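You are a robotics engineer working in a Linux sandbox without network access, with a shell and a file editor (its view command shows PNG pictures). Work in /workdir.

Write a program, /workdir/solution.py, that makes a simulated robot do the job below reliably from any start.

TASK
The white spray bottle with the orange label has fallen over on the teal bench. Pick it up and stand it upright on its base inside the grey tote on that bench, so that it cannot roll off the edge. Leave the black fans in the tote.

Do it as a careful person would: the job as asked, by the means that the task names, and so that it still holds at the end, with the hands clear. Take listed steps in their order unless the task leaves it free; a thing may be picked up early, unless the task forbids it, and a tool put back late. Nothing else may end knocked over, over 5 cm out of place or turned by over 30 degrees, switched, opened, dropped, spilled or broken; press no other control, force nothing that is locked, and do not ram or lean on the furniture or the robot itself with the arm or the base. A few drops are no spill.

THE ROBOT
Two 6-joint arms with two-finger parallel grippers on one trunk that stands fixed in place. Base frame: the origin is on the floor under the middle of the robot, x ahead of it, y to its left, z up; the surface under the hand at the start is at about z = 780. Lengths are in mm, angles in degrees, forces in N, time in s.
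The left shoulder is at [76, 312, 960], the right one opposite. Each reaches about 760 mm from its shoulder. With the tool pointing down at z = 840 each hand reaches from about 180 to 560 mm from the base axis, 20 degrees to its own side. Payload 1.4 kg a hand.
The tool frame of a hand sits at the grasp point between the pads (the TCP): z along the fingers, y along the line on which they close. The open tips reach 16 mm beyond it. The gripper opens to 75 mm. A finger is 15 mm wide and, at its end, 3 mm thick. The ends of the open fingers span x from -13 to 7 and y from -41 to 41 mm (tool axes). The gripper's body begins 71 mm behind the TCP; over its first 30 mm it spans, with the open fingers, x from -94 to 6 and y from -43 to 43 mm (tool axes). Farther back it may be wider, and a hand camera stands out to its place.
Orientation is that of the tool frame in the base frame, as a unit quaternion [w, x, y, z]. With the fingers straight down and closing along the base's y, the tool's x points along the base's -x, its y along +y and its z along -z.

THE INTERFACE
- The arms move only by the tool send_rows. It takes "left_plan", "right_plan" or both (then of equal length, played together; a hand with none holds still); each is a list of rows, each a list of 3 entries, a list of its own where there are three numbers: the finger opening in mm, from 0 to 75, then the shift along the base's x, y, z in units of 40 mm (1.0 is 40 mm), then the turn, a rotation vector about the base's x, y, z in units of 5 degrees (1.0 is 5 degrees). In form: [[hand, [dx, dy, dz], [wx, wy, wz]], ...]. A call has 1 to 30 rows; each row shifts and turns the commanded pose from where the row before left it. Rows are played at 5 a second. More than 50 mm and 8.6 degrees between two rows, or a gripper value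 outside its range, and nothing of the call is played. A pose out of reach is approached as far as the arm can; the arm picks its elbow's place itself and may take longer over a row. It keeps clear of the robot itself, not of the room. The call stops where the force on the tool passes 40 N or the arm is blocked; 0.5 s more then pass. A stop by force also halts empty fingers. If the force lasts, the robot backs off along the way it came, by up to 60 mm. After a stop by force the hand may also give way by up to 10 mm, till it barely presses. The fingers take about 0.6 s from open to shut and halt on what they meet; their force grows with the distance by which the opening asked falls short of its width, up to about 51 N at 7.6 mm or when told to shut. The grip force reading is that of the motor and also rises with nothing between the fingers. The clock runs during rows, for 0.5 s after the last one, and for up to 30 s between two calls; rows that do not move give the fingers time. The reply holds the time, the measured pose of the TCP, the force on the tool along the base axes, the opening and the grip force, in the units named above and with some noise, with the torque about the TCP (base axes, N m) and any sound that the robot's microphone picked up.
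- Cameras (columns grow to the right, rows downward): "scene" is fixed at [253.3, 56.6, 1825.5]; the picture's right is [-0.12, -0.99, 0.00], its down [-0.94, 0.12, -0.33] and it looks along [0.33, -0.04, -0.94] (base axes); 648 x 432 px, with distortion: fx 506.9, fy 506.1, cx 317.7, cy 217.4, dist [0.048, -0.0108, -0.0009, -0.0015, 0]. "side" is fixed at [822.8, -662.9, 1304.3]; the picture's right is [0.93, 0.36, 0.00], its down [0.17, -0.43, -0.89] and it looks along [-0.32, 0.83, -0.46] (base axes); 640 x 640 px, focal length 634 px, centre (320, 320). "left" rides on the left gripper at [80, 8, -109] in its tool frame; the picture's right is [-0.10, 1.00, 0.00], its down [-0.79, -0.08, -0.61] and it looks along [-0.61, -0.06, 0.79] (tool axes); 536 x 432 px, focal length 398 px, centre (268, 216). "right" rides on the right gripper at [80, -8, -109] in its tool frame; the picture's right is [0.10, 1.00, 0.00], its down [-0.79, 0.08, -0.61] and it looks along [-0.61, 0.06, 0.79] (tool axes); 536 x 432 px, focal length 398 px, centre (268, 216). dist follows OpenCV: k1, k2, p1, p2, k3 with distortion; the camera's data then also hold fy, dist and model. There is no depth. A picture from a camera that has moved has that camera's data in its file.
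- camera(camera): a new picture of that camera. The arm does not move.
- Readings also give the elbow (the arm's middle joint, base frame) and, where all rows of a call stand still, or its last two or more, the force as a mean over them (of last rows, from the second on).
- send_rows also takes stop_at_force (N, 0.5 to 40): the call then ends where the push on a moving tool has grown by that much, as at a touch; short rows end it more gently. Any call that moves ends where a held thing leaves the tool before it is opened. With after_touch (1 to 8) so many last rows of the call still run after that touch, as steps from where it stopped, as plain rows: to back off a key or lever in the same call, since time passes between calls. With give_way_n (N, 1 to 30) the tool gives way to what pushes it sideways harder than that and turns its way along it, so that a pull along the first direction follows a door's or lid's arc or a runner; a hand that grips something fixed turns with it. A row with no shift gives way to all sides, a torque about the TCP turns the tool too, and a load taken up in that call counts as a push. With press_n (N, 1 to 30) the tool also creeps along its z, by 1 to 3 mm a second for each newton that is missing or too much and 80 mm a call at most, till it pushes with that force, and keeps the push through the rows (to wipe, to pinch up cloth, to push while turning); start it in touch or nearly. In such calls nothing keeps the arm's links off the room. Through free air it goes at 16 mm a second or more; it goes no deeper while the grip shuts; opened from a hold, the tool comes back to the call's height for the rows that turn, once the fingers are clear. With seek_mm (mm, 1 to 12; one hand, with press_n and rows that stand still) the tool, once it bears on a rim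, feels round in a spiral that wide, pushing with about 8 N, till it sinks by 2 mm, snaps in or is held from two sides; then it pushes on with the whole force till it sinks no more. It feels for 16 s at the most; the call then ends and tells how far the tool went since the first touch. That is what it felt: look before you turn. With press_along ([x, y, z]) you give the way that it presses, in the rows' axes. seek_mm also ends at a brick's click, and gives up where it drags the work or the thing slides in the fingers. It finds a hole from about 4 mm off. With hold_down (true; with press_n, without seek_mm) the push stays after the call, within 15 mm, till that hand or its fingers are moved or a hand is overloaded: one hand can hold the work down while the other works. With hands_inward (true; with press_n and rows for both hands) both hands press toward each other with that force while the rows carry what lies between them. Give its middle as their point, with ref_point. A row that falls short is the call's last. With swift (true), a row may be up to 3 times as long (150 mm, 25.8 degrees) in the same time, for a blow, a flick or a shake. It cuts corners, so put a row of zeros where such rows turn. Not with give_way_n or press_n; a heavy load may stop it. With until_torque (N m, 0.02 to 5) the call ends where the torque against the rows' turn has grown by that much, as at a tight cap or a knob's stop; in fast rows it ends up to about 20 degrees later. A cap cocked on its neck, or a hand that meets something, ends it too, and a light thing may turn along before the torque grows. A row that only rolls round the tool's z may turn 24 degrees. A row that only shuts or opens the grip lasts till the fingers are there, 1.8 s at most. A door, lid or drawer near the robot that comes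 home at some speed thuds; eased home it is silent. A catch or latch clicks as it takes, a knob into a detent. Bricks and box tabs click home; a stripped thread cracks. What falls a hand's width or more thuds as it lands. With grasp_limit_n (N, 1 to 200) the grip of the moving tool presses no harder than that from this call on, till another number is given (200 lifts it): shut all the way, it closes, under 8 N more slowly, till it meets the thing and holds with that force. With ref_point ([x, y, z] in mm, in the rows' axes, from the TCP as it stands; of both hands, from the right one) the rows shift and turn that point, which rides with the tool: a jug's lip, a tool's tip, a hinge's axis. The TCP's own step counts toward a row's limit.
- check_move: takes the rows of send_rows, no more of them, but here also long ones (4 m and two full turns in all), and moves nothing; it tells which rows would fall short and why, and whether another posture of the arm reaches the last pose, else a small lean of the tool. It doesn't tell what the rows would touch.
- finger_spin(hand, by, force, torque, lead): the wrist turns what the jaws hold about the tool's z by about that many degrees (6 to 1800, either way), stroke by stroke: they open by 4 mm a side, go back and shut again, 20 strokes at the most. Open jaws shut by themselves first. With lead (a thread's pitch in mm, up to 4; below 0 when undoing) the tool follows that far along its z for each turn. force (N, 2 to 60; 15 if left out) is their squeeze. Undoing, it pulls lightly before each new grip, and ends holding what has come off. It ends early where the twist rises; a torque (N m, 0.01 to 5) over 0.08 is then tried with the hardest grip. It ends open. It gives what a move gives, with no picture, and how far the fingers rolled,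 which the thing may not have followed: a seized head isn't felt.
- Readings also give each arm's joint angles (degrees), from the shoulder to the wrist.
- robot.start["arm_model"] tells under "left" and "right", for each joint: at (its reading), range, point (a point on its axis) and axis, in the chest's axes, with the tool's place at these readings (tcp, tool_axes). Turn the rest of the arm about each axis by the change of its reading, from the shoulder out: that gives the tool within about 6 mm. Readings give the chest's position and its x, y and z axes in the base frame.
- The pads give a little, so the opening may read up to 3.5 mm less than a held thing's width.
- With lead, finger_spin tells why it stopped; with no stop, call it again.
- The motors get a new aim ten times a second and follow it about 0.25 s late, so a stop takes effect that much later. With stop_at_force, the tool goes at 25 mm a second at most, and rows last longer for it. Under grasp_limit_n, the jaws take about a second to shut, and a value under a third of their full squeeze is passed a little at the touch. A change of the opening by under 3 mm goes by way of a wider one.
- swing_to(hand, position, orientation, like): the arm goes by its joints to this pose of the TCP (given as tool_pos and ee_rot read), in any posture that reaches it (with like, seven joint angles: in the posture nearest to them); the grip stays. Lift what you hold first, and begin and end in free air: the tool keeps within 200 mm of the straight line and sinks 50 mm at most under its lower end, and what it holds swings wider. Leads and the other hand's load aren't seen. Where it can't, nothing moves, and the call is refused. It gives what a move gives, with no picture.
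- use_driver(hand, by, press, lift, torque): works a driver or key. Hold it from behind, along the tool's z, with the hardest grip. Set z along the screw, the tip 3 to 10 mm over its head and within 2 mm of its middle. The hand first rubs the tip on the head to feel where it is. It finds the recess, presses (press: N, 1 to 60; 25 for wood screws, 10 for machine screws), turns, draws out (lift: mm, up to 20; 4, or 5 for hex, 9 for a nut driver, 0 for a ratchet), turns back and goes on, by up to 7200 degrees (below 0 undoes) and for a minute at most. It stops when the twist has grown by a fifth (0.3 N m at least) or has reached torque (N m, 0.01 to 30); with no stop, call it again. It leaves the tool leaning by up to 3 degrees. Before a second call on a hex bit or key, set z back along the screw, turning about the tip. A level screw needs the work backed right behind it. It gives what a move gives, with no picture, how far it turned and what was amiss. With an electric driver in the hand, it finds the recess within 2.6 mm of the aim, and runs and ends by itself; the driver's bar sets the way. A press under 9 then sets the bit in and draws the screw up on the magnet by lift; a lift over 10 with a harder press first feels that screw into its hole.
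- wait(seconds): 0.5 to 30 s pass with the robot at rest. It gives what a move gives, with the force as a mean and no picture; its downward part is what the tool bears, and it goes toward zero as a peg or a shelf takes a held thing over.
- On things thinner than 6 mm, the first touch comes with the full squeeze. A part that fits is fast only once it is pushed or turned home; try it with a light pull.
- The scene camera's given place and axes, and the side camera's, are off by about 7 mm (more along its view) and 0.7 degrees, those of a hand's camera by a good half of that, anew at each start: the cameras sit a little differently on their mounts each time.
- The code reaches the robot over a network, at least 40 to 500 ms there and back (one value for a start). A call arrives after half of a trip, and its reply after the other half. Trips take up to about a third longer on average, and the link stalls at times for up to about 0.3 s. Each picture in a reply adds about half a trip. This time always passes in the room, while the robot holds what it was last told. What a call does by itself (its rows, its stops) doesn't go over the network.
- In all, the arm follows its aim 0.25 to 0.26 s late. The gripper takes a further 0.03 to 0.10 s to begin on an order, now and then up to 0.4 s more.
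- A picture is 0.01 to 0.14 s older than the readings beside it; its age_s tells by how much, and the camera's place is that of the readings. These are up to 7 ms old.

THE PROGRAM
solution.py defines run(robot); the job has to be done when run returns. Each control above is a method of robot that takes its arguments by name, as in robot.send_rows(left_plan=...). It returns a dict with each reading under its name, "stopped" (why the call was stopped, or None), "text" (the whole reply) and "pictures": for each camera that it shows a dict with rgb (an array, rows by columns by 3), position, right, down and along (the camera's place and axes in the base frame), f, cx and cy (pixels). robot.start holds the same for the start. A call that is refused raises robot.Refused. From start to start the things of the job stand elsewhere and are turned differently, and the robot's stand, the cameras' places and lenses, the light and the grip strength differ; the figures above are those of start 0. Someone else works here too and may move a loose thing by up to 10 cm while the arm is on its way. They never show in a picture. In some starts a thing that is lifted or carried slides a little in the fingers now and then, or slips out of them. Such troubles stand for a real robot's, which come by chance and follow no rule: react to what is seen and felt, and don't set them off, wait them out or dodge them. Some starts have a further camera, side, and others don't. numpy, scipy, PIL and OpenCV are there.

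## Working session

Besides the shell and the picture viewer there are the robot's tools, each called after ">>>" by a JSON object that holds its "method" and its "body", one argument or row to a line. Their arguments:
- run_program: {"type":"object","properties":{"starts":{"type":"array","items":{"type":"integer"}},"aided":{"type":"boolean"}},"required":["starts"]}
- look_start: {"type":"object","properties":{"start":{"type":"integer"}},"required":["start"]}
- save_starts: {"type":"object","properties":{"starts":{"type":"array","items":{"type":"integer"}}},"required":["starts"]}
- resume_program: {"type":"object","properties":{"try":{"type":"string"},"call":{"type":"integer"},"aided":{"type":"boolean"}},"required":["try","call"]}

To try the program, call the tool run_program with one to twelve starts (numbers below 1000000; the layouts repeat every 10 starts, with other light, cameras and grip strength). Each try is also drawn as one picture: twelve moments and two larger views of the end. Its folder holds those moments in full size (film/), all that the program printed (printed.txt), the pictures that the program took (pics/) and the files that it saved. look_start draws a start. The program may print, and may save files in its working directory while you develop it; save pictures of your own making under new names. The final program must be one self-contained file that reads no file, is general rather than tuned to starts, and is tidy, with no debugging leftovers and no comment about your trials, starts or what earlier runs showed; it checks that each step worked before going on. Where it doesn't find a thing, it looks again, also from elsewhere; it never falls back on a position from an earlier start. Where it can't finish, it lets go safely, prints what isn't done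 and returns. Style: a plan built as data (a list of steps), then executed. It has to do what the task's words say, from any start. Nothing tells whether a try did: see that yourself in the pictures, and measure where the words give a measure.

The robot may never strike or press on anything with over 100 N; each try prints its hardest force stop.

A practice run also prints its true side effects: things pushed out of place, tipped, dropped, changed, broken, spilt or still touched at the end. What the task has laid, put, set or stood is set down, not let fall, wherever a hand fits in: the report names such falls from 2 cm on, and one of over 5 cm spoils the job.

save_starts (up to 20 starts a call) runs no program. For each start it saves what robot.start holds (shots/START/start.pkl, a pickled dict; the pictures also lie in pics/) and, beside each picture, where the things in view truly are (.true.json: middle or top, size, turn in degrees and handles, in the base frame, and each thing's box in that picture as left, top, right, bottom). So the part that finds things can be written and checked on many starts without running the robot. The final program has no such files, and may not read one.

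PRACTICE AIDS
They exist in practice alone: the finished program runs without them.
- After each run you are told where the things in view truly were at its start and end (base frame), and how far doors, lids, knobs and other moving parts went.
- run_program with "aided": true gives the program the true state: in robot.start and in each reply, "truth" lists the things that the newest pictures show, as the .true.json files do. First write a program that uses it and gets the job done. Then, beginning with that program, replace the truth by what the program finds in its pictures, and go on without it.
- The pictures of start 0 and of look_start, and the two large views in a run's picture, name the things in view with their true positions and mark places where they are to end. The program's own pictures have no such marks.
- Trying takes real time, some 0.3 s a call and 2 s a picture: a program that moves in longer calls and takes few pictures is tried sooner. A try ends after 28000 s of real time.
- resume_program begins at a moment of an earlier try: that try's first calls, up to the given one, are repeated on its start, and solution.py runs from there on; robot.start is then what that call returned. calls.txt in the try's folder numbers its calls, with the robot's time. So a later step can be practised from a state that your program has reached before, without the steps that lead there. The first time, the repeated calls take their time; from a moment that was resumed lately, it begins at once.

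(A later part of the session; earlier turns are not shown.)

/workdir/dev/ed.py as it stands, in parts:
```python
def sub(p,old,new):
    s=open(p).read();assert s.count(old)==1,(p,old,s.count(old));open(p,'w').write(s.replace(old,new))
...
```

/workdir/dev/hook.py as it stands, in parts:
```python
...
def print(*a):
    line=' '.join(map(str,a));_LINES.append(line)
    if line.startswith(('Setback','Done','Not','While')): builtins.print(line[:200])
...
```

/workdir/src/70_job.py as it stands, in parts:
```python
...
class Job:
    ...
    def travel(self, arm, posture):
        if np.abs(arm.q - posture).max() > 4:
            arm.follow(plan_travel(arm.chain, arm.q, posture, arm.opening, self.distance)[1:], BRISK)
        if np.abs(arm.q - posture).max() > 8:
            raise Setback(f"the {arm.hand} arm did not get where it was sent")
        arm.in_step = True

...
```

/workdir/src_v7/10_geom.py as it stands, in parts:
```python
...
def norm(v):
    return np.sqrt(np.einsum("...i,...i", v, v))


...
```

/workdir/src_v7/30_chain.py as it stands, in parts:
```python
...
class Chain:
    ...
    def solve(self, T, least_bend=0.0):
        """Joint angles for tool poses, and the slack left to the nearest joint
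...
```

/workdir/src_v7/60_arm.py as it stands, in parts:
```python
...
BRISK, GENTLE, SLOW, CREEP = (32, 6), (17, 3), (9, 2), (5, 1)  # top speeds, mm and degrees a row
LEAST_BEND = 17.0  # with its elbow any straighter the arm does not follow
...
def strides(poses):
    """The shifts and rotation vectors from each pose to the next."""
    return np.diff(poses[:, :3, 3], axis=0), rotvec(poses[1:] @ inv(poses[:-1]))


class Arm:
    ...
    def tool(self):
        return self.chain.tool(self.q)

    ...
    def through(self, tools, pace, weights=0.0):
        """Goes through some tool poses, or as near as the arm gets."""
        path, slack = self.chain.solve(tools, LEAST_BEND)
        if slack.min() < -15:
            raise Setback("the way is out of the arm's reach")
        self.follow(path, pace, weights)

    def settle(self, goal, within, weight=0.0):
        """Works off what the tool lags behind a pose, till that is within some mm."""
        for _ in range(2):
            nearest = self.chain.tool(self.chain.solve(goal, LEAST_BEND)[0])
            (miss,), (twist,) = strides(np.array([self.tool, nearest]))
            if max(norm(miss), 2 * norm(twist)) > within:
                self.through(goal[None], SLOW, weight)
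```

View /workdir/runs/053_start86/film.png

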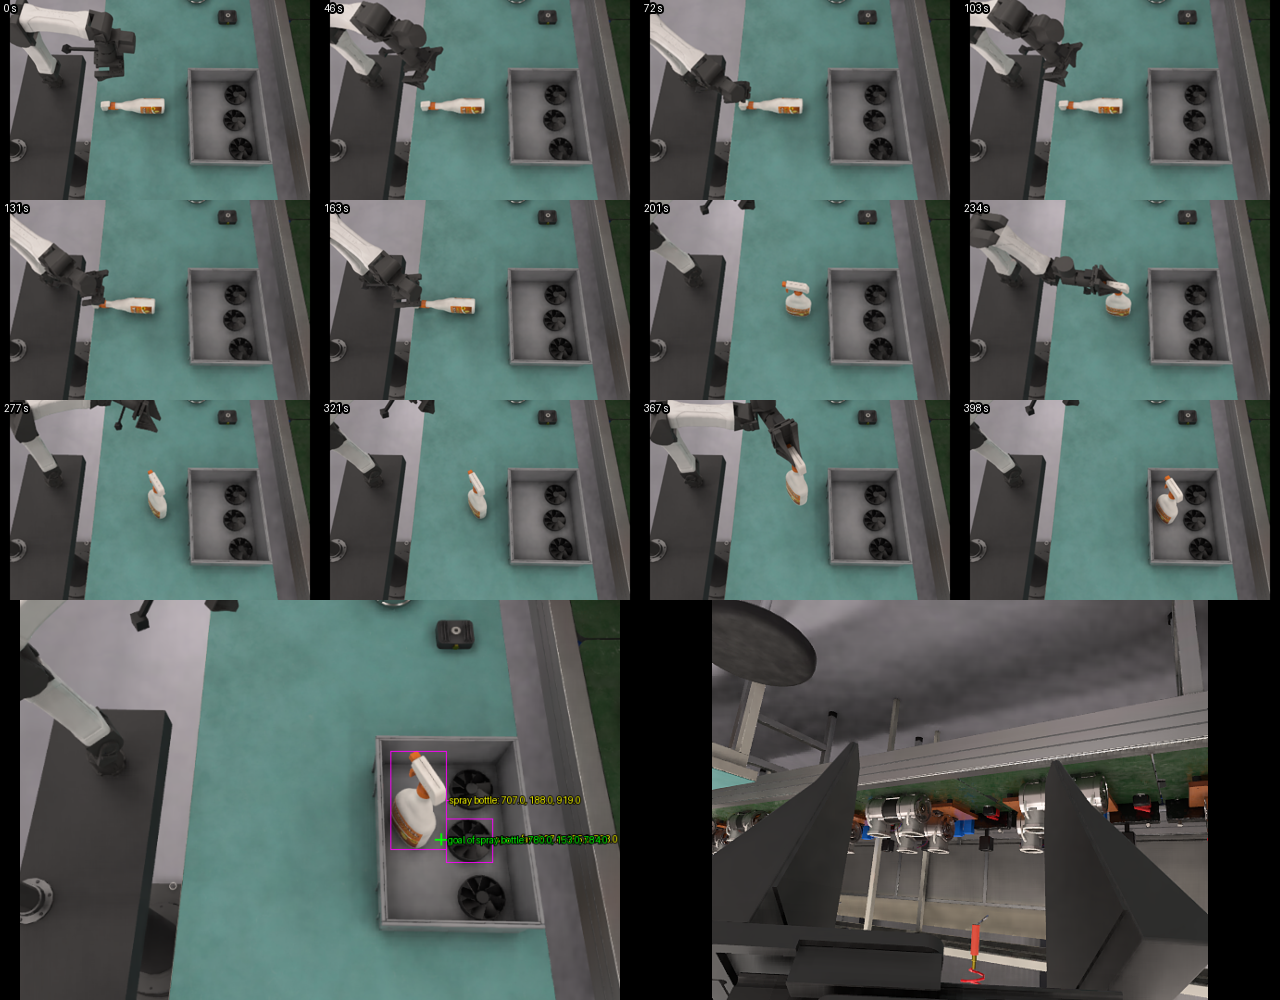

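```bash
cd /workdir; python3 - <<'E'
exec(open('dev/ed.py').read())
sub('src/70_job.py','''        if np.abs(arm.q - posture).max() > 8:
''','''        if arm.lag_behind(arm.chain.tool(posture)) > 35:
''')
sub('src/60_arm.py','''    def settle(self, goal, within, weight=0.0):
        """Works off what the tool lags behind a pose, till that is within some mm."""
        for _ in range(2):
            nearest = self.chain.tool(self.chain.solve(goal, LEAST_BEND)[0])
            (miss,), (twist,) = strides(np.array([self.tool, nearest]))
            if max(norm(miss), 2 * norm(twist)) > within:
                self.through(goal[None], SLOW, weight)
''','''    def lag_behind(self, pose):
        """How far the tool is from a pose, a degree counting as 2 mm."""
        (miss,), (twist,) = strides(np.array([self.tool, pose]))
        return max(norm(miss), 2 * norm(twist))

    def settle(self, goal, within, weight=0.0):
        """Works off what the tool lags behind a pose, till that is within some mm."""
        for _ in range(2):
            if self.lag_behind(self.chain.tool(self.chain.solve(goal, LEAST_BEND)[0])) > within:
                self.through(goal[None], SLOW, weight)
''')
E
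cat > /tmp/e.py <<'E'
import glob,re,numpy as np
R=[]
for f in glob.glob('/workdir/runs/0[45]*/dev.txt'):
    L=open(f).read().split('\n');step=''
    for i,l in enumerate(L):
        if l.startswith('Step'): step=l
        m=re.search(r'move . t=\S+ n=([1-4]) w=0.0 at \[.*?\] err \[(.*?)\] \[(.*?)\] dq \[(.*?)\] gap (\S+)',l)
        if m and ('go ' in step or 'away' in step or 'leave' in step) and not L[i+1].startswith('Setback: the move'):
            e,r,q=(np.array(m[k].split(),float) for k in(2,3,4));R.append((np.linalg.norm(e),np.linalg.norm(r),abs(q).max()))
R=np.array(R);print(len(R),np.percentile(R,[50,99,100],0))
E
python3 /tmp/e.py
```

```text
430 [[ 3.60137149  0.57445626  0.7       ]
 [ 8.98528872  1.9138522   4.071     ]
 [15.78131807  2.47790234 10.2       ]]
```

```bash
cd /workdir; sed -i 's/arm.lag_behind(arm.chain.tool(posture)) > 35/arm.lag_behind(arm.chain.tool(posture)) > 25/' src/70_job.py; dev/build.sh final; awk 'length>116' solution.py; python3 -m pyflakes solution.py 2>&1 | head; python3 - <<'E'
import re,ast
s=open('/workdir/solution.py').read();t=ast.parse(s)
names=set()
for n in ast.walk(t):
    if isinstance(n,(ast.FunctionDef,ast.ClassDef)): names.add(n.name)
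    if isinstance(n,ast.Name) and isinstance(n.ctx,ast.Store) and n.id.isupper(): names.add(n.id)
    if isinstance(n,ast.Attribute) and isinstance(n.ctx,ast.Store): names.add(n.attr)
print('unused',[n for n in names if len(re.findall(r'\b'+n+r'\b',s))<2])
print(re.findall(r'.*(?:open\(|truth|pickle|DEV|np\.load|start \d|trial).*',s))
E
grep -n "^\s*#\|  # " solution.py | cut -c1-150
```

```text
1781 solution.py
python3.13: No module named pyflakes
unused []
[]
13:# ------------------------------------------------------------------ geometry
14:# Lengths are in mm and angles in degrees. A pose is a 4 x 4 matrix; most
15:# helpers also take stacks of them.
133:# ---------------------------------------------------------------- the bottle
134:# Its frame: origin in the middle of the base, z up through the neck, the
135:# nozzle toward -x, the front label toward -y.
142:SECTIONS = [  # z, half width along x, half width along y
230:# ------------------------------------------------------------ bench and tote
231:# The tote's frame: origin under its middle at z = 0, y along its length.
293:# ------------------------------------------------------------ the arm's model
298:GIVE = np.array([0.75, 0.75, 0.75, 5.5, 5.5, 5.5])  # how each joint yields, degrees per N m
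299:FRICTION = np.array([0.22, 0.65, 0.55, 0.65, 0.3, 0.18])  # how far each joint trails its aim
300:LENS = np.array([80.0, 0.0, -109.0])  # about where a hand's camera sits in its tool frame
334:        self.bias = np.zeros(6)  # how far the joints were from their readings when a carry last failed
395:# -------------------------------------------------------------------- vision
397:WORK_AREA = ((120, 1000), (-750, 750))  # x and y between which things are looked for
711:# ------------------------------------------------------------------ planning
713:STANDOFF = 110.0  # how far from the grasp the hand's straight approach begins
714:JUST_OFF = 25.0  # how high the bottle is lifted at first
716:TIPPING_SEATS = (253, 249)  # heights on the bottle's head at which the pads swivel clear of its collar
717:CARRYING_SEATS = (247, 249)  # lower ones, which leave it more way to slide
718:HIGHEST_SEAT = 257.0  # held any nearer its top, the bottle is not carried off
719:MOST_SAG = 9.2  # how far a joint may yield to the bottle's weight
720:MOST_LAG = 10.5  # a joint that ends a call much farther off its aim counts as blocked
722:WALL_PINCH = np.array([-58, TOTE_OUTER[1] - 8, RIM - 17])  # where the tote's left wall is pinched
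723:SWING = 480.0  # how far from a pulled wall the point lies about which the tote turns
724:OVERTRAVEL = 18.0  # how much farther the soft arm is sent than the tote is to be pushed
725:DRAW_COST = 1.0  # for drawing the tote nearer and pushing it back afterwards
726:DRAGS = ((0, 1), (35, 0.4), (70, 0.4), (75, 0.75), (105, 0.4))  # how far, and in what part of the way up
727:TUCKED = (-10.0, 80.0, 70.0, 90.0, 0.0)  # all joints but the first, with the hand high and near
738:    pad: tuple  # where the seat lies in the tool frame
819:    to_block = MOST_LAG - np.abs(sag + chain.bias)  # a block is only likely, so passing this counts less
1021:    lookouts: np.ndarray = None  # the tool's poses for looking at the bottle, the best first
1022:    holds: np.ndarray = None  # its poses on the way to the wall, in the tote's frame
1023:    moves: np.ndarray = None  # the poses that the tote then goes through, in that frame as well
1115:# --------------------------------------------------------------- arm control
1117:BRISK, GENTLE, SLOW, CREEP = (32, 6), (17, 3), (9, 2), (5, 1)  # top speeds, mm and degrees a row
1118:LEAST_BEND = 17.0  # with its elbow any straighter the arm does not follow
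1121:FULL_GRIP, LIGHT_GRIP = 200.0, 20.0  # under the light grip the bottle still swivels
1150:        self.skew = np.zeros(6)  # how far the joints are seen to be from their readings
1151:        self.yielded = np.zeros(6)  # how far the load holds them off their aims
1152:        self.play = np.zeros(6)  # how far friction holds them back
1153:        self.aim = self.q  # the joint angles last commanded, where they are known
1154:        self.in_step = True  # not so after a stop, till the arm is known to be free
1155:        self.trail = [(self.q, 0.0)]  # postures and loads since the fingers last moved
1222:        if self.aim is not None:  # a small error of the model is made up for, a larger one is a touch
1226:        if eased:  # leaves part of the load to the friction, which moves nothing
1250:        haste = 2 if weights.max() > WEIGHT / 2 else 1  # under load it is better to hurry than to halt
1278:# ------------------------------------------------------------------- the job
1281:IDLE_ROUNDS = 3  # so many in a row may fail before a move is even begun
1282:UPRIGHT = 7.0  # the bottle counts as standing up to this tilt
1283:RELAY_COST = 0.6  # for standing the bottle on the bench on its way, to take it anew
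1284:SLIDE_LAG = 35.0  # how far the soft arm trails its aim while it slides the bottle along
1286:LOOKOUTS = [  # the posture of both arms, and whether their cameras look as well
1310:        self.offsets = {}  # how far each fixed camera is seen to be from its given place
1314:        self.overview = self.chart = None  # the camera in which the tote was found, and that view
1315:        self.witness = None  # the camera in which the bottle was found
1316:        self.alarms = 0  # how often one of the two has seemed to be moved
1317:        self.relays = None  # places on the bench where the bottle may be stood, with their costs
1318:        self.shove = self.home = None  # the tote's move in progress, and its pose before the first
1319:        self.misses = 0  # how often such a move has failed since the tote last slid
1320:        self.way = self.arm = self.angle = None  # the move in progress, its arm, its angle on the bottle
1321:        self.clear_sight = False  # whether the hand's camera last showed the bottle beyond doubt
1323:    # --- looking
1442:    # --- moving the empty hand
1500:    # --- moving the bottle
1616:    # --- moving the tote
1645:    # --- ending a move that went wrong
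1666:        self.arm.pause()  # fingers that have lost the bottle need a moment to show it
1682:    # --- the plan
```

>>> {"method": "run_program", "body": {
  "starts": [500,501,502,503,504,505,506,507,511,514,516,517]
}}

```text
start 500: the program ran to its end; ended at 199 s after 63 calls; force stops 0; side effects: none; picture: runs/054_start500/film.png
truly, at the start (base frame, mm): spray bottle middle [512.0, 100.0, 915.0], turned 0.0 degrees; grey fan tote 3 top [763.0, 0.0, 784.0], turned 0.0 degrees; spare fan middle [820.0, 2.0, 793.0], turned 45.0 degrees; spray bottle trigger middle [476.0, 100.0, 1005.0], turned to -0.0 degrees (shut 0.0, open 20.0)
truly, at the end (base frame, mm): spray bottle middle [705.0, 100.0, 919.0], turned -62.0 degrees; grey fan tote 3 top [763.0, 0.0, 784.0], turned 0.0 degrees; spare fan middle [820.0, 2.0, 793.0], turned 45.0 degrees
truly, parts that move: spray bottle trigger turns from 0 (shut) to 20 (open) degrees: -0 at the start, -0 to -0 on the way, -0 at the end
Step: go near the bottle
Step: check that nothing has moved
Step: look at the bottle closely
Step: close in on it
Step: pinch it firmly
Step: lift it
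Step: check the grip
Setback: the bottle is sliding out of the fingers
Step: go near the bottle
Step: check that nothing has moved
Step: look at the bottle closely
Step: close in on it
Step: pinch it firmly
Step: lift it
Step: check the grip
Step: choose its spot
Step: carry it over the spot
Step: lower it
Step: check that it stands
Step: let go of it
Step: take the hand away
Done: the bottle stands upright in the tote.

start 501: the program ran to its end; ended at 181 s after 54 calls; force stops 0; side effects: none; picture: runs/054_start501/film.png
truly, at the start (base frame, mm): spray bottle middle [340.0, 204.0, 833.0], turned -78.0 degrees; grey fan tote 3 top [730.0, 43.0, 784.0], turned 0.0 degrees; spare fan middle [787.0, 45.0, 793.0], turned 45.0 degrees; spray bottle trigger middle [249.0, 207.0, 799.0], turned to -0.0 degrees (shut 0.0, open 20.0)
truly, at the end (base frame, mm): spray bottle middle [691.0, 107.0, 919.0], turned 31.0 degrees; grey fan tote 3 top [730.0, 43.0, 784.0], turned 0.0 degrees; spare fan middle [787.0, 45.0, 793.0], turned 45.0 degrees
truly, parts that move: spray bottle trigger turns from 0 (shut) to 20 (open) degrees: -0 at the start, -0 to -0 on the way, -0 at the end
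Step: go near the bottle
Step: check that nothing has moved
Step: look at the bottle closely
Step: close in on it
Step: pinch it lightly
Step: tip it up
Step: check that it stands
Step: let go of it
Step: take the hand away
Step: go near the bottle
Step: check that nothing has moved
Step: look at the bottle closely
Step: close in on it
Step: pinch it firmly
Step: lift it
Step: check the grip
Step: choose its spot
Step: carry it over the spot
Step: lower it
Step: check that it stands
Step: let go of it
Step: take the hand away
Done: the bottle stands upright in the tote.

start 502: the program ran to its end; ended at 123 s after 43 calls; force stops 0; side effects: none; picture: runs/054_start502/film.png
truly, at the start (base frame, mm): spray bottle middle [512.0, 150.0, 915.0], turned 0.0 degrees; grey fan tote 3 top [745.0, 50.0, 784.0], turned 0.0 degrees; spare fan middle [802.0, 52.0, 793.0], turned 45.0 degrees; spray bottle trigger middle [476.0, 150.0, 1005.0], turned to -0.0 degrees (shut 0.0, open 20.0)
truly, at the end (base frame, mm): spray bottle middle [678.0, 138.0, 919.0], turned -59.0 degrees; grey fan tote 3 top [745.0, 50.0, 784.0], turned 0.0 degrees; spare fan middle [802.0, 52.0, 793.0], turned 45.0 degrees
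truly, parts that move: spray bottle trigger turns from 0 (shut) to 20 (open) degrees: -0 at the start, -0 to -0 on the way, -0 at the end
Step: go near the bottle
Step: check that nothing has moved
Step: look at the bottle closely
Step: close in on it
Step: pinch it firmly
Step: lift it
Step: check the grip
Step: choose its spot
Step: carry it over the spot
Step: lower it
Step: check that it stands
Step: let go of it
Step: take the hand away
Done: the bottle stands upright in the tote.

start 503: the program ran to its end; ended at 101 s after 38 calls; force stops 0; side effects: none; picture: runs/054_start503/film.png
truly, at the start (base frame, mm): spray bottle middle [562.0, 200.0, 915.0], turned 0.0 degrees; grey fan tote 3 top [730.0, -56.0, 784.0], turned 0.0 degrees; spare fan middle [787.0, -54.0, 793.0], turned 45.0 degrees; spray bottle trigger middle [526.0, 200.0, 1005.0], turned to -0.0 degrees (shut 0.0, open 20.0); grey fan tote 3 middle [730.0, -56.0, 840.0], turned 90.0 degrees; spare fan middle [801.0, -179.0, 793.0], turned 26.0 degrees
truly, at the end (base frame, mm): spray bottle middle [653.0, 15.0, 919.0], turned -73.0 degrees; grey fan tote 3 top [730.0, -56.0, 784.0], turned 0.0 degrees; spare fan middle [787.0, -54.0, 793.0], turned 45.0 degrees
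truly, parts that move: spray bottle trigger turns from 0 (shut) to 20 (open) degrees: -0 at the start, -0 to -0 on the way, -0 at the end
Step: go near the bottle
Step: check that nothing has moved
Step: look at the bottle closely
Step: close in on it
Step: pinch it firmly
Step: lift it
Step: check the grip
Step: choose its spot
Step: carry it over the spot
Step: lower it
Step: check that it stands
Step: let go of it
Step: take the hand away
Done: the bottle stands upright in the tote.

start 504: the program ran to its end; ended at 158 s after 53 calls; force stops 0; side effects: none; picture: runs/054_start504/film.png
truly, at the start (base frame, mm): spray bottle middle [352.0, 197.0, 833.0], turned -77.0 degrees; grey fan tote 3 top [730.0, 264.0, 784.0], turned 0.0 degrees; spare fan middle [787.0, 266.0, 793.0], turned 45.0 degrees; spray bottle trigger middle [261.0, 200.0, 799.0], turned to -0.0 degrees (shut 0.0, open 20.0)
truly, at the end (base frame, mm): spray bottle middle [684.0, 311.0, 919.0], turned 47.0 degrees; grey fan tote 3 top [730.0, 264.0, 784.0], turned 0.0 degrees; spare fan middle [787.0, 266.0, 793.0], turned 45.0 degrees; spray bottle trigger middle [659.0, 284.0, 1009.0], turned to -0.0 degrees (shut 0.0, open 20.0)
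truly, parts that move: spray bottle trigger turns from 0 (shut) to 20 (open) degrees: -0 at the start, -0 to -0 on the way, -0 at the end
Step: go near the bottle
Step: check that nothing has moved
Step: look at the bottle closely
Step: close in on it
Step: pinch it lightly
Step: tip it up
Step: check that it stands
Step: let go of it
Step: take the hand away
Step: go near the bottle
Step: check that nothing has moved
Step: look at the bottle closely
Step: close in on it
Step: pinch it firmly
Step: lift it
Step: check the grip
Step: choose its spot
Step: carry it over the spot
Step: lower it
Step: check that it stands
Step: let go of it
Step: take the hand away
Done: the bottle stands upright in the tote.

start 505: the program ran to its end; ended at 198 s after 67 calls; force stops 0; side effects: none; picture: runs/054_start505/film.png
truly, at the start (base frame, mm): spray bottle middle [612.0, 150.0, 915.0], turned 0.0 degrees; grey fan tote 3 top [780.0, -114.0, 784.0], turned 0.0 degrees; spare fan middle [837.0, -112.0, 793.0], turned 45.0 degrees; spray bottle trigger middle [576.0, 150.0, 1005.0], turned to -0.0 degrees (shut 0.0, open 20.0)
truly, at the end (base frame, mm): spray bottle middle [728.0, -123.0, 919.0], turned 60.0 degrees; grey fan tote 3 top [780.0, -114.0, 784.0], turned 0.0 degrees; spare fan middle [837.0, -112.0, 793.0], turned 45.0 degrees
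truly, parts that move: spray bottle trigger turns from 0 (shut) to 20 (open) degrees: -0 at the start, -0 to -0 on the way, -0 at the end
Step: go near the bottle
Step: check that nothing has moved
Step: look at the bottle closely
Step: close in on it
Step: pinch it firmly
Step: lift it
Step: check the grip
Step: choose its spot
Step: carry it over the spot
Step: lower it
Step: check that it stands
Step: let go of it
Step: take the hand away
Step: go near the bottle
Step: check that nothing has moved
Step: look at the bottle closely
Step: close in on it
Step: pinch it firmly
Step: lift it
Step: check the grip
Step: choose its spot
Step: carry it over the spot
Step: lower it
Step: check that it stands
Step: let go of it
Step: take the hand away
Done: the bottle stands upright in the tote.

start 506: the program ran to its end; ended at 242 s after 90 calls; force stops 0; side effects: none; picture: runs/054_start506/film.png
truly, at the start (base frame, mm): spray bottle middle [397.0, 199.0, 833.0], turned -77.0 degrees; grey fan tote 3 top [780.0, 153.0, 784.0], turned 0.0 degrees; spare fan middle [837.0, 155.0, 793.0], turned 45.0 degrees; spray bottle trigger middle [305.0, 202.0, 799.0], turned to -0.0 degrees (shut 0.0, open 20.0)
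truly, at the end (base frame, mm): spray bottle middle [716.0, 193.0, 919.0], turned -60.0 degrees; grey fan tote 3 top [780.0, 153.0, 784.0], turned 0.0 degrees; spare fan middle [837.0, 155.0, 793.0], turned 45.0 degrees
truly, parts that move: spray bottle trigger turns from 0 (shut) to 20 (open) degrees: -0 at the start, -0 to -0 on the way, -0 at the end
Step: go near the bottle
Step: check that nothing has moved
Step: look at the bottle closely
Step: close in on it
Step: pinch it lightly
Step: tip it up
Step: check that it stands
Step: let go of it
Step: take the hand away
Step: go near the bottle
Step: check that nothing has moved
Step: look at the bottle closely
Step: close in on it
Step: pinch it firmly
Step: lift it
Setback: the move was stopped in row 24 (left hand): the held thing left the tool; the commanded pose is now the measured one
Step: go near the bottle
Step: check that nothing has moved
Step: look at the bottle closely
Step: close in on it
Step: pinch it firmly
Step: lift it
Setback: the move was stopped in row 14 (left hand): the held thing left the tool; the commanded pose is now the measured one
Step: go near the bottle
Step: check that nothing has moved
Step: look at the bottle closely
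Step: close in on it
Step: pinch it firmly
Step: lift it
Step: check the grip
Step: choose its spot
Step: carry it over the spot
Step: lower it
Step: check that it stands
Step: let go of it
Step: take the hand away
Done: the bottle stands upright in the tote.

start 507: the program ran to its end; ended at 274 s after 72 calls; force stops 1, the hardest at 40 N; side effects: none; picture: runs/054_start507/film.png
truly, at the start (base frame, mm): spray bottle middle [754.0, 185.0, 868.0], turned -85.0 degrees; grey fan tote 3 top [708.0, 50.0, 784.0], turned 0.0 degrees; spare fan middle [765.0, 51.0, 793.0], turned 46.0 degrees
truly, at the end (base frame, mm): spray bottle middle [640.0, 173.0, 919.0], turned -71.0 degrees; grey fan tote 3 top [727.0, 58.0, 784.0], turned 2.0 degrees; spare fan middle [789.0, 55.0, 793.0], turned 46.0 degrees
truly, parts that move: spray bottle trigger turns from 0 (shut) to 20 (open) degrees: -0 at the start, -0 to -0 on the way, -0 at the end
Step: go near the bottle
Step: check that nothing has moved
Step: look at the bottle closely
Step: go to the tote's wall
Step: check that nothing has moved
Step: take hold of the wall
Step: slide the tote
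Step: leave the wall
Step: go near the bottle
Step: check that nothing has moved
Step: look at the bottle closely
Step: close in on it
Step: pinch it lightly
Step: tip it up
Step: check that it stands
Step: let go of it
Step: take the hand away
Step: go near the bottle
Step: check that nothing has moved
Step: look at the bottle closely
Step: go to the tote's wall
Step: check that nothing has moved
Step: take hold of the wall
Step: slide the tote
Setback: the move was stopped in row 15 (left hand): the force on the tool passed its limit at 40 N (the readings are from after the stop); the commanded pose is now the measured one
Step: go near the bottle
Step: check that nothing has moved
Step: look at the bottle closely
Step: go to the tote's wall
Step: check that nothing has moved
Step: take hold of the wall
Step: slide the tote
Step: leave the wall
Done: the bottle stands upright in the tote.

start 511: the program ran to its end; ended at 207 s after 72 calls; force stops 0; side effects: none; picture: runs/054_start511/film.png
truly, at the start (base frame, mm): spray bottle middle [340.0, 204.0, 833.0], turned -78.0 degrees; grey fan tote 3 top [730.0, 43.0, 784.0], turned 0.0 degrees; spare fan middle [787.0, 45.0, 793.0], turned 45.0 degrees; spray bottle trigger middle [249.0, 207.0, 799.0], turned to -0.0 degrees (shut 0.0, open 20.0)
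truly, at the end (base frame, mm): spray bottle middle [675.0, 91.0, 919.0], turned 30.0 degrees; grey fan tote 3 top [730.0, 43.0, 784.0], turned 0.0 degrees; spare fan middle [787.0, 45.0, 793.0], turned 45.0 degrees
truly, parts that move: spray bottle trigger turns from 0 (shut) to 20 (open) degrees: -0 at the start, -0 to -0 on the way, -0 at the end
Step: go near the bottle
Step: check that nothing has moved
Step: look at the bottle closely
Step: close in on it
Step: pinch it lightly
Step: tip it up
Step: check that it stands
Step: let go of it
Step: take the hand away
Step: go near the bottle
Step: check that nothing has moved
Step: look at the bottle closely
Step: close in on it
Step: pinch it firmly
Step: lift it
Setback: the move was stopped in row 22 (left hand): the held thing left the tool; the commanded pose is now the measured one
Step: go near the bottle
Step: check that nothing has moved
Step: look at the bottle closely
Step: close in on it
Step: pinch it firmly
Step: lift it
Step: check the grip
Step: choose its spot
Step: carry it over the spot
Step: lower it
Step: check that it stands
Step: let go of it
Step: take the hand away
Done: the bottle stands upright in the tote.

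start 514: the program ran to its end; ended at 231 s after 78 calls; force stops 0; side effects: none; picture: runs/054_start514/film.png
truly, at the start (base frame, mm): spray bottle middle [352.0, 197.0, 833.0], turned -77.0 degrees; grey fan tote 3 top [730.0, 264.0, 784.0], turned 0.0 degrees; spare fan middle [787.0, 266.0, 793.0], turned 45.0 degrees; spray bottle trigger middle [261.0, 200.0, 799.0], turned to -0.0 degrees (shut 0.0, open 20.0)
truly, at the end (base frame, mm): spray bottle middle [677.0, 292.0, 919.0], turned 46.0 degrees; grey fan tote 3 top [730.0, 264.0, 784.0], turned 0.0 degrees; spare fan middle [787.0, 266.0, 793.0], turned 45.0 degrees; spray bottle trigger middle [652.0, 266.0, 1009.0], turned to -0.0 degrees (shut 0.0, open 20.0)
truly, parts that move: spray bottle trigger turns from 0 (shut) to 20 (open) degrees: -0 at the start, -0 to -0 on the way, -0 at the end
Step: go near the bottle
Step: check that nothing has moved
Step: look at the bottle closely
Step: close in on it
Step: pinch it lightly
Step: tip it up
Step: check that it stands
Step: let go of it
Step: take the hand away
Step: go near the bottle
Step: check that nothing has moved
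Step: look at the bottle closely
Step: close in on it
Step: pinch it firmly
Step: lift it
Setback: the move was stopped in row 29 (left hand): the held thing left the tool; the commanded pose is now the measured one
Step: go near the bottle
Step: check that nothing has moved
Step: look at the bottle closely
Step: close in on it
Step: pinch it firmly
Step: lift it
Step: check the grip
Step: choose its spot
Step: carry it over the spot
Step: lower it
Step: check that it stands
Step: let go of it
Step: take the hand away
Done: the bottle stands upright in the tote.

start 516: the program ran to its end; ended at 150 s after 55 calls; force stops 0; side effects: none; picture: runs/054_start516/film.png
truly, at the start (base frame, mm): spray bottle middle [397.0, 199.0, 833.0], turned -77.0 degrees; grey fan tote 3 top [780.0, 153.0, 784.0], turned 0.0 degrees; spare fan middle [837.0, 155.0, 793.0], turned 45.0 degrees; spray bottle trigger middle [305.0, 202.0, 799.0], turned to -0.0 degrees (shut 0.0, open 20.0)
truly, at the end (base frame, mm): spray bottle middle [717.0, 165.0, 919.0], turned -61.0 degrees; grey fan tote 3 top [780.0, 153.0, 784.0], turned 0.0 degrees; spare fan middle [837.0, 155.0, 793.0], turned 45.0 degrees
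truly, parts that move: spray bottle trigger turns from 0 (shut) to 20 (open) degrees: -0 at the start, -0 to -0 on the way, -0 at the end
Step: go near the bottle
Step: check that nothing has moved
Step: look at the bottle closely
Step: close in on it
Step: pinch it lightly
Step: tip it up
Step: check that it stands
Step: let go of it
Step: take the hand away
Step: go near the bottle
Step: check that nothing has moved
Step: look at the bottle closely
Step: close in on it
Step: pinch it firmly
Step: lift it
Step: check the grip
Step: choose its spot
Step: carry it over the spot
Step: lower it
Step: check that it stands
Step: let go of it
Step: take the hand away
Done: the bottle stands upright in the tote.

start 517: the program ran to its end; ended at 223 s after 62 calls; force stops 0; side effects: none; picture: runs/054_start517/film.png
truly, at the start (base frame, mm): spray bottle middle [754.0, 185.0, 868.0], turned -85.0 degrees; grey fan tote 3 top [708.0, 50.0, 784.0], turned 0.0 degrees; spare fan middle [765.0, 51.0, 793.0], turned 46.0 degrees
truly, at the end (base frame, mm): spray bottle middle [608.0, 178.0, 919.0], turned -87.0 degrees; grey fan tote 3 top [719.0, 54.0, 784.0], turned 1.0 degrees; spare fan middle [781.0, 50.0, 793.0], turned 45.0 degrees; spray bottle trigger middle [606.0, 215.0, 1009.0], turned to -0.0 degrees (shut 0.0, open 20.0)
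truly, parts that move: spray bottle trigger turns from 0 (shut) to 20 (open) degrees: -0 at the start, -0 to -0 on the way, -0 at the end
Step: go near the bottle
Step: check that nothing has moved
Step: look at the bottle closely
Step: go to the tote's wall
Step: check that nothing has moved
Step: take hold of the wall
Step: slide the tote
Step: leave the wall
Step: go near the bottle
Step: check that nothing has moved
Step: look at the bottle closely
Step: close in on it
Step: pinch it lightly
Step: tip it up
Step: check that it stands
Step: let go of it
Step: take the hand away
Step: go near the bottle
Step: check that nothing has moved
Step: look at the bottle closely
Step: go to the tote's wall
Step: check that nothing has moved
Step: take hold of the wall
Step: slide the tote
Step: leave the wall
Done: the bottle stands upright in the tote.
```

```bash
cd /workdir; cp solution.py solution_run054.py; rm -rf src_v7; cp -r src src_v7; cat runs/054_start507/calls.txt | sed -n 45,90p | tr '\n' ';'; ls runs/054_start507/pics | tail -20; grep -h "passed its limit" runs/0[345]*/dev.txt runs/0[345]*/printed.txt | sort | uniq -c; grep -l "passed its limit" runs/*/printed.txt | tr '\n' ' '
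```

```text
45 183.3 s send_rows;46 183.7 s camera;47 184.5 s camera;48 190.4 s send_rows;49 195.1 s send_rows;50 195.4 s camera;51 198.5 s send_rows;52 202.4 s send_rows;53 204.2 s wait;54 205.8 s send_rows;55 208.7 s send_rows;56 214.6 s send_rows;57 220.5 s send_rows;58 220.8 s camera;59 234.7 s send_rows;60 235.1 s camera;61 235.9 s camera;62 242.0 s send_rows;63 246.8 s send_rows;64 247.1 s camera;65 250.5 s send_rows;66 255.7 s send_rows;67 261.0 s send_rows;68 262.6 s send_rows;69 265.5 s send_rows;70 269.7 s send_rows;71 273.7 s send_rows;72 274.1 s camera;048_side.json
048_side.png
056_scene.json
056_scene.png
060_scene.json
060_scene.png
061_left.json
061_left.png
065_scene.json
065_scene.png
075_scene.json
075_scene.png
078_scene.json
078_scene.png
079_left.json
079_left.png
082_scene.json
082_scene.png
091_scene.json
091_scene.png
      2 Setback: the move was stopped in row 10 (left hand): the force on the tool passed its limit at 40 N (the readings are from after the stop); the commanded pose is now the measured one
      2 Setback: the move was stopped in row 11 (left hand): the force on the tool passed its limit at 40 N (the readings are from after the stop); the commanded pose is now the measured one
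      2 Setback: the move was stopped in row 12 (left hand): the force on the tool passed its limit at 40 N (the readings are from after the stop); the commanded pose is now the measured one
      2 Setback: the move was stopped in row 13 (left hand): the force on the tool passed its limit at 40 N (the readings are from after the stop); the commanded pose is now the measured one
      2 Setback: the move was stopped in row 14 (left hand): the force on the tool passed its limit at 40 N (the readings are from after the stop); the commanded pose is now the measured one
      3 Setback: the move was stopped in row 15 (left hand): the force on the tool passed its limit at 40 N (the readings are from after the stop); the commanded pose is now the measured one
      2 Setback: the move was stopped in row 17 (left hand): the force on the tool passed its limit at 40 N (the readings are from after the stop); the commanded pose is now the measured one
      2 Setback: the move was stopped in row 8 (left hand): the force on the tool passed its limit at 40 N (the readings are from after the stop); the commanded pose is now the measured one
runs/023_start57/printed.txt runs/026_start77/printed.txt runs/038_start137/printed.txt runs/039_start147/printed.txt runs/039_start197/printed.txt runs/039_start207/printed.txt runs/040_start237/printed.txt runs/040_start267/printed.txt runs/054_start507/printed.txt 
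```

View /workdir/runs/054_start507/film.png

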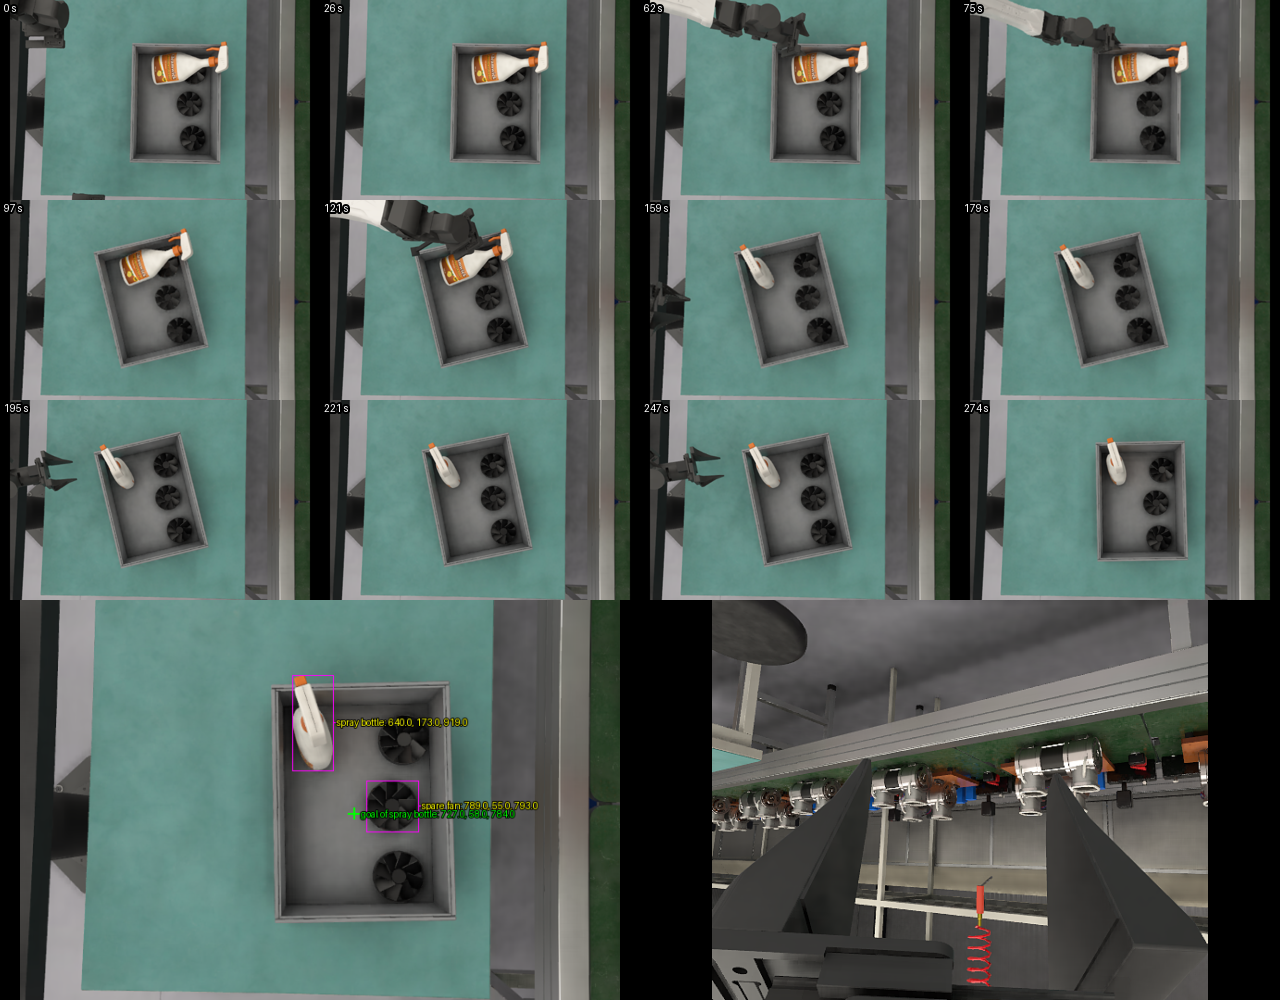

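>>> {"method": "run_program", "body": {
  "starts": [8,9,610,611,612,613,614,615,616,617,621,626]
}}

```text
start 8: the simulator could not run this start; take another

start 9: the simulator could not run this start; take another

start 610: the program ran to its end; ended at 101 s after 37 calls; force stops 0; side effects: none; picture: runs/055_start610/film.png
truly, at the start (base frame, mm): spray bottle middle [512.0, 100.0, 915.0], turned 0.0 degrees; grey fan tote 3 top [763.0, 0.0, 784.0], turned 0.0 degrees; spare fan middle [820.0, 2.0, 793.0], turned 45.0 degrees; spray bottle trigger middle [476.0, 100.0, 1005.0], turned to -0.0 degrees (shut 0.0, open 20.0)
truly, at the end (base frame, mm): spray bottle middle [702.0, 104.0, 919.0], turned 28.0 degrees; grey fan tote 3 top [763.0, 0.0, 784.0], turned 0.0 degrees; spare fan middle [820.0, 2.0, 793.0], turned 45.0 degrees
truly, parts that move: spray bottle trigger turns from 0 (shut) to 20 (open) degrees: -0 at the start, -0 to -0 on the way, -0 at the end
Step: go near the bottle
Step: check that nothing has moved
Step: look at the bottle closely
Step: close in on it
Step: pinch it firmly
Step: lift it
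Step: check the grip
Step: choose its spot
Step: carry it over the spot
Step: lower it
Step: check that it stands
Step: let go of it
Step: take the hand away
Done: the bottle stands upright in the tote.

start 611: the program ran to its end; ended at 157 s after 60 calls; force stops 0; side effects: none; picture: runs/055_start611/film.png
truly, at the start (base frame, mm): spray bottle middle [340.0, 204.0, 833.0], turned -78.0 degrees; grey fan tote 3 top [730.0, 43.0, 784.0], turned 0.0 degrees; spare fan middle [787.0, 45.0, 793.0], turned 45.0 degrees; spray bottle trigger middle [249.0, 207.0, 799.0], turned to -0.0 degrees (shut 0.0, open 20.0)
truly, at the end (base frame, mm): spray bottle middle [668.0, 103.0, 919.0], turned -60.0 degrees; grey fan tote 3 top [730.0, 43.0, 784.0], turned 0.0 degrees; spare fan middle [787.0, 45.0, 793.0], turned 45.0 degrees
truly, parts that move: spray bottle trigger turns from 0 (shut) to 20 (open) degrees: -0 at the start, -0 to -0 on the way, -0 at the end
Step: go near the bottle
Step: check that nothing has moved
Step: look at the bottle closely
Step: close in on it
Step: pinch it lightly
Step: tip it up
Step: check that it stands
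Step: let go of it
Step: take the hand away
Step: go near the bottle
Step: check that nothing has moved
Step: look at the bottle closely
Step: close in on it
Step: pinch it firmly
Step: lift it
Step: check the grip
Step: choose its spot
Step: carry it over the spot
Step: lower it
Step: check that it stands
Step: let go of it
Step: take the hand away
Done: the bottle stands upright in the tote.

start 612: the program ran to its end; ended at 146 s after 56 calls; force stops 0; side effects: none; picture: runs/055_start612/film.png
truly, at the start (base frame, mm): spray bottle middle [512.0, 150.0, 915.0], turned 0.0 degrees; grey fan tote 3 top [745.0, 50.0, 784.0], turned 0.0 degrees; spare fan middle [802.0, 52.0, 793.0], turned 45.0 degrees; spray bottle trigger middle [476.0, 150.0, 1005.0], turned to -0.0 degrees (shut 0.0, open 20.0)
truly, at the end (base frame, mm): spray bottle middle [690.0, 129.0, 919.0], turned -59.0 degrees; grey fan tote 3 top [745.0, 50.0, 784.0], turned 0.0 degrees; spare fan middle [802.0, 52.0, 793.0], turned 45.0 degrees
truly, parts that move: spray bottle trigger turns from 0 (shut) to 20 (open) degrees: -0 at the start, -0 to -0 on the way, -0 at the end
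Step: go near the bottle
Step: check that nothing has moved
Step: look at the bottle closely
Step: close in on it
Step: pinch it firmly
Step: lift it
Setback: the move was stopped in row 11 (left hand): the held thing left the tool; the commanded pose is now the measured one
Step: go near the bottle
Step: check that nothing has moved
Step: look at the bottle closely
Step: close in on it
Step: pinch it firmly
Step: lift it
Step: check the grip
Step: choose its spot
Step: carry it over the spot
Step: lower it
Step: check that it stands
Step: let go of it
Step: take the hand away
Done: the bottle stands upright in the tote.

start 613: the program ran to its end; ended at 92 s after 38 calls; force stops 0; side effects: none; picture: runs/055_start613/film.png
truly, at the start (base frame, mm): spray bottle middle [562.0, 200.0, 915.0], turned 0.0 degrees; grey fan tote 3 top [730.0, -56.0, 784.0], turned 0.0 degrees; spare fan middle [787.0, -54.0, 793.0], turned 45.0 degrees; spray bottle trigger middle [526.0, 200.0, 1005.0], turned to -0.0 degrees (shut 0.0, open 20.0); grey fan tote 3 middle [730.0, -56.0, 840.0], turned 90.0 degrees; spare fan middle [801.0, -179.0, 793.0], turned 26.0 degrees
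truly, at the end (base frame, mm): spray bottle middle [666.0, 35.0, 919.0], turned -76.0 degrees; grey fan tote 3 top [730.0, -56.0, 784.0], turned 0.0 degrees; spare fan middle [787.0, -54.0, 793.0], turned 45.0 degrees
truly, parts that move: spray bottle trigger turns from 0 (shut) to 20 (open) degrees: -0 at the start, -0 to -0 on the way, -0 at the end
Step: go near the bottle
Step: check that nothing has moved
Step: look at the bottle closely
Step: close in on it
Step: pinch it firmly
Step: lift it
Step: check the grip
Step: choose its spot
Step: carry it over the spot
Step: lower it
Step: check that it stands
Step: let go of it
Step: take the hand away
Done: the bottle stands upright in the tote.

start 614: the program ran to its end; ended at 165 s after 54 calls; force stops 0; side effects: none; picture: runs/055_start614/film.png
truly, at the start (base frame, mm): spray bottle middle [352.0, 197.0, 833.0], turned -77.0 degrees; grey fan tote 3 top [730.0, 264.0, 784.0], turned 0.0 degrees; spare fan middle [787.0, 266.0, 793.0], turned 45.0 degrees; spray bottle trigger middle [261.0, 200.0, 799.0], turned to -0.0 degrees (shut 0.0, open 20.0)
truly, at the end (base frame, mm): spray bottle middle [685.0, 283.0, 919.0], turned 43.0 degrees; grey fan tote 3 top [730.0, 264.0, 784.0], turned 0.0 degrees; spare fan middle [787.0, 266.0, 793.0], turned 45.0 degrees; spray bottle trigger middle [658.0, 258.0, 1009.0], turned to -0.0 degrees (shut 0.0, open 20.0)
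truly, parts that move: spray bottle trigger turns from 0 (shut) to 20 (open) degrees: -0 at the start, -0 to -0 on the way, -0 at the end
Step: go near the bottle
Step: check that nothing has moved
Step: look at the bottle closely
Step: close in on it
Step: pinch it lightly
Step: tip it up
Step: check that it stands
Step: let go of it
Step: take the hand away
Step: go near the bottle
Step: check that nothing has moved
Step: look at the bottle closely
Step: close in on it
Step: pinch it firmly
Step: lift it
Step: check the grip
Step: choose its spot
Step: carry it over the spot
Step: lower it
Step: check that it stands
Step: let go of it
Step: take the hand away
Done: the bottle stands upright in the tote.

start 615: the program ran to its end; ended at 95 s after 35 calls; force stops 0; side effects: none; picture: runs/055_start615/film.png
truly, at the start (base frame, mm): spray bottle middle [612.0, 150.0, 915.0], turned 0.0 degrees; grey fan tote 3 top [780.0, -114.0, 784.0], turned 0.0 degrees; spare fan middle [837.0, -112.0, 793.0], turned 45.0 degrees; spray bottle trigger middle [576.0, 150.0, 1005.0], turned to -0.0 degrees (shut 0.0, open 20.0)
truly, at the end (base frame, mm): spray bottle middle [704.0, 18.0, 919.0], turned 13.0 degrees; grey fan tote 3 top [780.0, -114.0, 784.0], turned 0.0 degrees; spare fan middle [837.0, -112.0, 793.0], turned 45.0 degrees
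truly, parts that move: spray bottle trigger turns from 0 (shut) to 20 (open) degrees: -0 at the start, -0 to -0 on the way, -0 at the end
Step: go near the bottle
Step: check that nothing has moved
Step: look at the bottle closely
Step: close in on it
Step: pinch it firmly
Step: lift it
Step: check the grip
Step: choose its spot
Step: carry it over the spot
Step: lower it
Step: check that it stands
Step: let go of it
Step: take the hand away
Done: the bottle stands upright in the tote.

start 616: the program ran to its end; ended at 151 s after 57 calls; force stops 0; side effects: none; picture: runs/055_start616/film.png
truly, at the start (base frame, mm): spray bottle middle [397.0, 199.0, 833.0], turned -77.0 degrees; grey fan tote 3 top [780.0, 153.0, 784.0], turned 0.0 degrees; spare fan middle [837.0, 155.0, 793.0], turned 45.0 degrees; spray bottle trigger middle [305.0, 202.0, 799.0], turned to -0.0 degrees (shut 0.0, open 20.0)
truly, at the end (base frame, mm): spray bottle middle [721.0, 150.0, 919.0], turned -60.0 degrees; grey fan tote 3 top [780.0, 153.0, 784.0], turned 0.0 degrees; spare fan middle [837.0, 155.0, 793.0], turned 45.0 degrees
truly, parts that move: spray bottle trigger turns from 0 (shut) to 20 (open) degrees: -0 at the start, -0 to -0 on the way, -0 at the end
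Step: go near the bottle
Step: check that nothing has moved
Step: look at the bottle closely
Step: close in on it
Step: pinch it lightly
Step: tip it up
Step: check that it stands
Step: let go of it
Step: take the hand away
Step: go near the bottle
Step: check that nothing has moved
Step: look at the bottle closely
Step: close in on it
Step: pinch it firmly
Step: lift it
Step: check the grip
Step: choose its spot
Step: carry it over the spot
Step: lower it
Step: check that it stands
Step: let go of it
Step: take the hand away
Done: the bottle stands upright in the tote.

start 617: the program ran to its end; ended at 212 s after 68 calls; force stops 0; side effects: none; picture: runs/055_start617/film.png
truly, at the start (base frame, mm): spray bottle middle [754.0, 185.0, 868.0], turned -85.0 degrees; grey fan tote 3 top [708.0, 50.0, 784.0], turned 0.0 degrees; spare fan middle [765.0, 51.0, 793.0], turned 46.0 degrees
truly, at the end (base frame, mm): spray bottle middle [612.0, 184.0, 919.0], turned -84.0 degrees; grey fan tote 3 top [720.0, 64.0, 784.0], turned 1.0 degrees; spare fan middle [781.0, 60.0, 793.0], turned 46.0 degrees; spray bottle trigger middle [608.0, 221.0, 1009.0], turned to -0.0 degrees (shut 0.0, open 20.0)
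truly, parts that move: spray bottle trigger turns from 0 (shut) to 20 (open) degrees: -0 at the start, -0 to -0 on the way, -0 at the end
Step: go near the bottle
Step: check that nothing has moved
Step: look at the bottle closely
Step: go to the tote's wall
Step: check that nothing has moved
Step: take hold of the wall
Step: slide the tote
Step: leave the wall
Step: go near the bottle
Step: check that nothing has moved
Step: look at the bottle closely
Step: close in on it
Step: pinch it lightly
Step: tip it up
Step: check that it stands
Step: let go of it
Step: take the hand away
Step: go near the bottle
Step: check that nothing has moved
Step: look at the bottle closely
Step: go to the tote's wall
Step: check that nothing has moved
Step: take hold of the wall
Step: slide the tote
Step: leave the wall
Done: the bottle stands upright in the tote.

start 621: the program ran to its end; ended at 173 s after 60 calls; force stops 0; side effects: none; picture: runs/055_start621/film.png
truly, at the start (base frame, mm): spray bottle middle [340.0, 204.0, 833.0], turned -78.0 degrees; grey fan tote 3 top [730.0, 43.0, 784.0], turned 0.0 degrees; spare fan middle [787.0, 45.0, 793.0], turned 45.0 degrees; spray bottle trigger middle [249.0, 207.0, 799.0], turned to -0.0 degrees (shut 0.0, open 20.0)
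truly, at the end (base frame, mm): spray bottle middle [690.0, 102.0, 919.0], turned 31.0 degrees; grey fan tote 3 top [730.0, 43.0, 784.0], turned 0.0 degrees; spare fan middle [787.0, 45.0, 793.0], turned 45.0 degrees
truly, parts that move: spray bottle trigger turns from 0 (shut) to 20 (open) degrees: -0 at the start, -0 to -0 on the way, -0 at the end
Step: go near the bottle
Step: check that nothing has moved
Step: look at the bottle closely
Step: close in on it
Step: pinch it lightly
Step: tip it up
Step: check that it stands
Step: let go of it
Step: take the hand away
Step: go near the bottle
Step: check that nothing has moved
Step: look at the bottle closely
Step: close in on it
Step: pinch it firmly
Step: lift it
Step: check the grip
Step: choose its spot
Step: carry it over the spot
Step: lower it
Step: check that it stands
Step: let go of it
Step: take the hand away
Done: the bottle stands upright in the tote.

start 626: the program ran to its end; ended at 168 s after 54 calls; force stops 0; side effects: none; picture: runs/055_start626/film.png
truly, at the start (base frame, mm): spray bottle middle [397.0, 199.0, 833.0], turned -77.0 degrees; grey fan tote 3 top [780.0, 153.0, 784.0], turned 0.0 degrees; spare fan middle [837.0, 155.0, 793.0], turned 45.0 degrees; spray bottle trigger middle [305.0, 202.0, 799.0], turned to -0.0 degrees (shut 0.0, open 20.0)
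truly, at the end (base frame, mm): spray bottle middle [714.0, 174.0, 919.0], turned -61.0 degrees; grey fan tote 3 top [780.0, 153.0, 784.0], turned 0.0 degrees; spare fan middle [837.0, 155.0, 793.0], turned 45.0 degrees
truly, parts that move: spray bottle trigger turns from 0 (shut) to 20 (open) degrees: -0 at the start, -0 to -0 on the way, -0 at the end
Step: go near the bottle
Step: check that nothing has moved
Step: look at the bottle closely
Step: close in on it
Step: pinch it lightly
Step: tip it up
Step: check that it stands
Step: let go of it
Step: take the hand away
Step: go near the bottle
Step: check that nothing has moved
Step: look at the bottle closely
Step: close in on it
Step: pinch it firmly
Step: lift it
Step: check the grip
Step: choose its spot
Step: carry it over the spot
Step: lower it
Step: check that it stands
Step: let go of it
Step: take the hand away
Done: the bottle stands upright in the tote.
```

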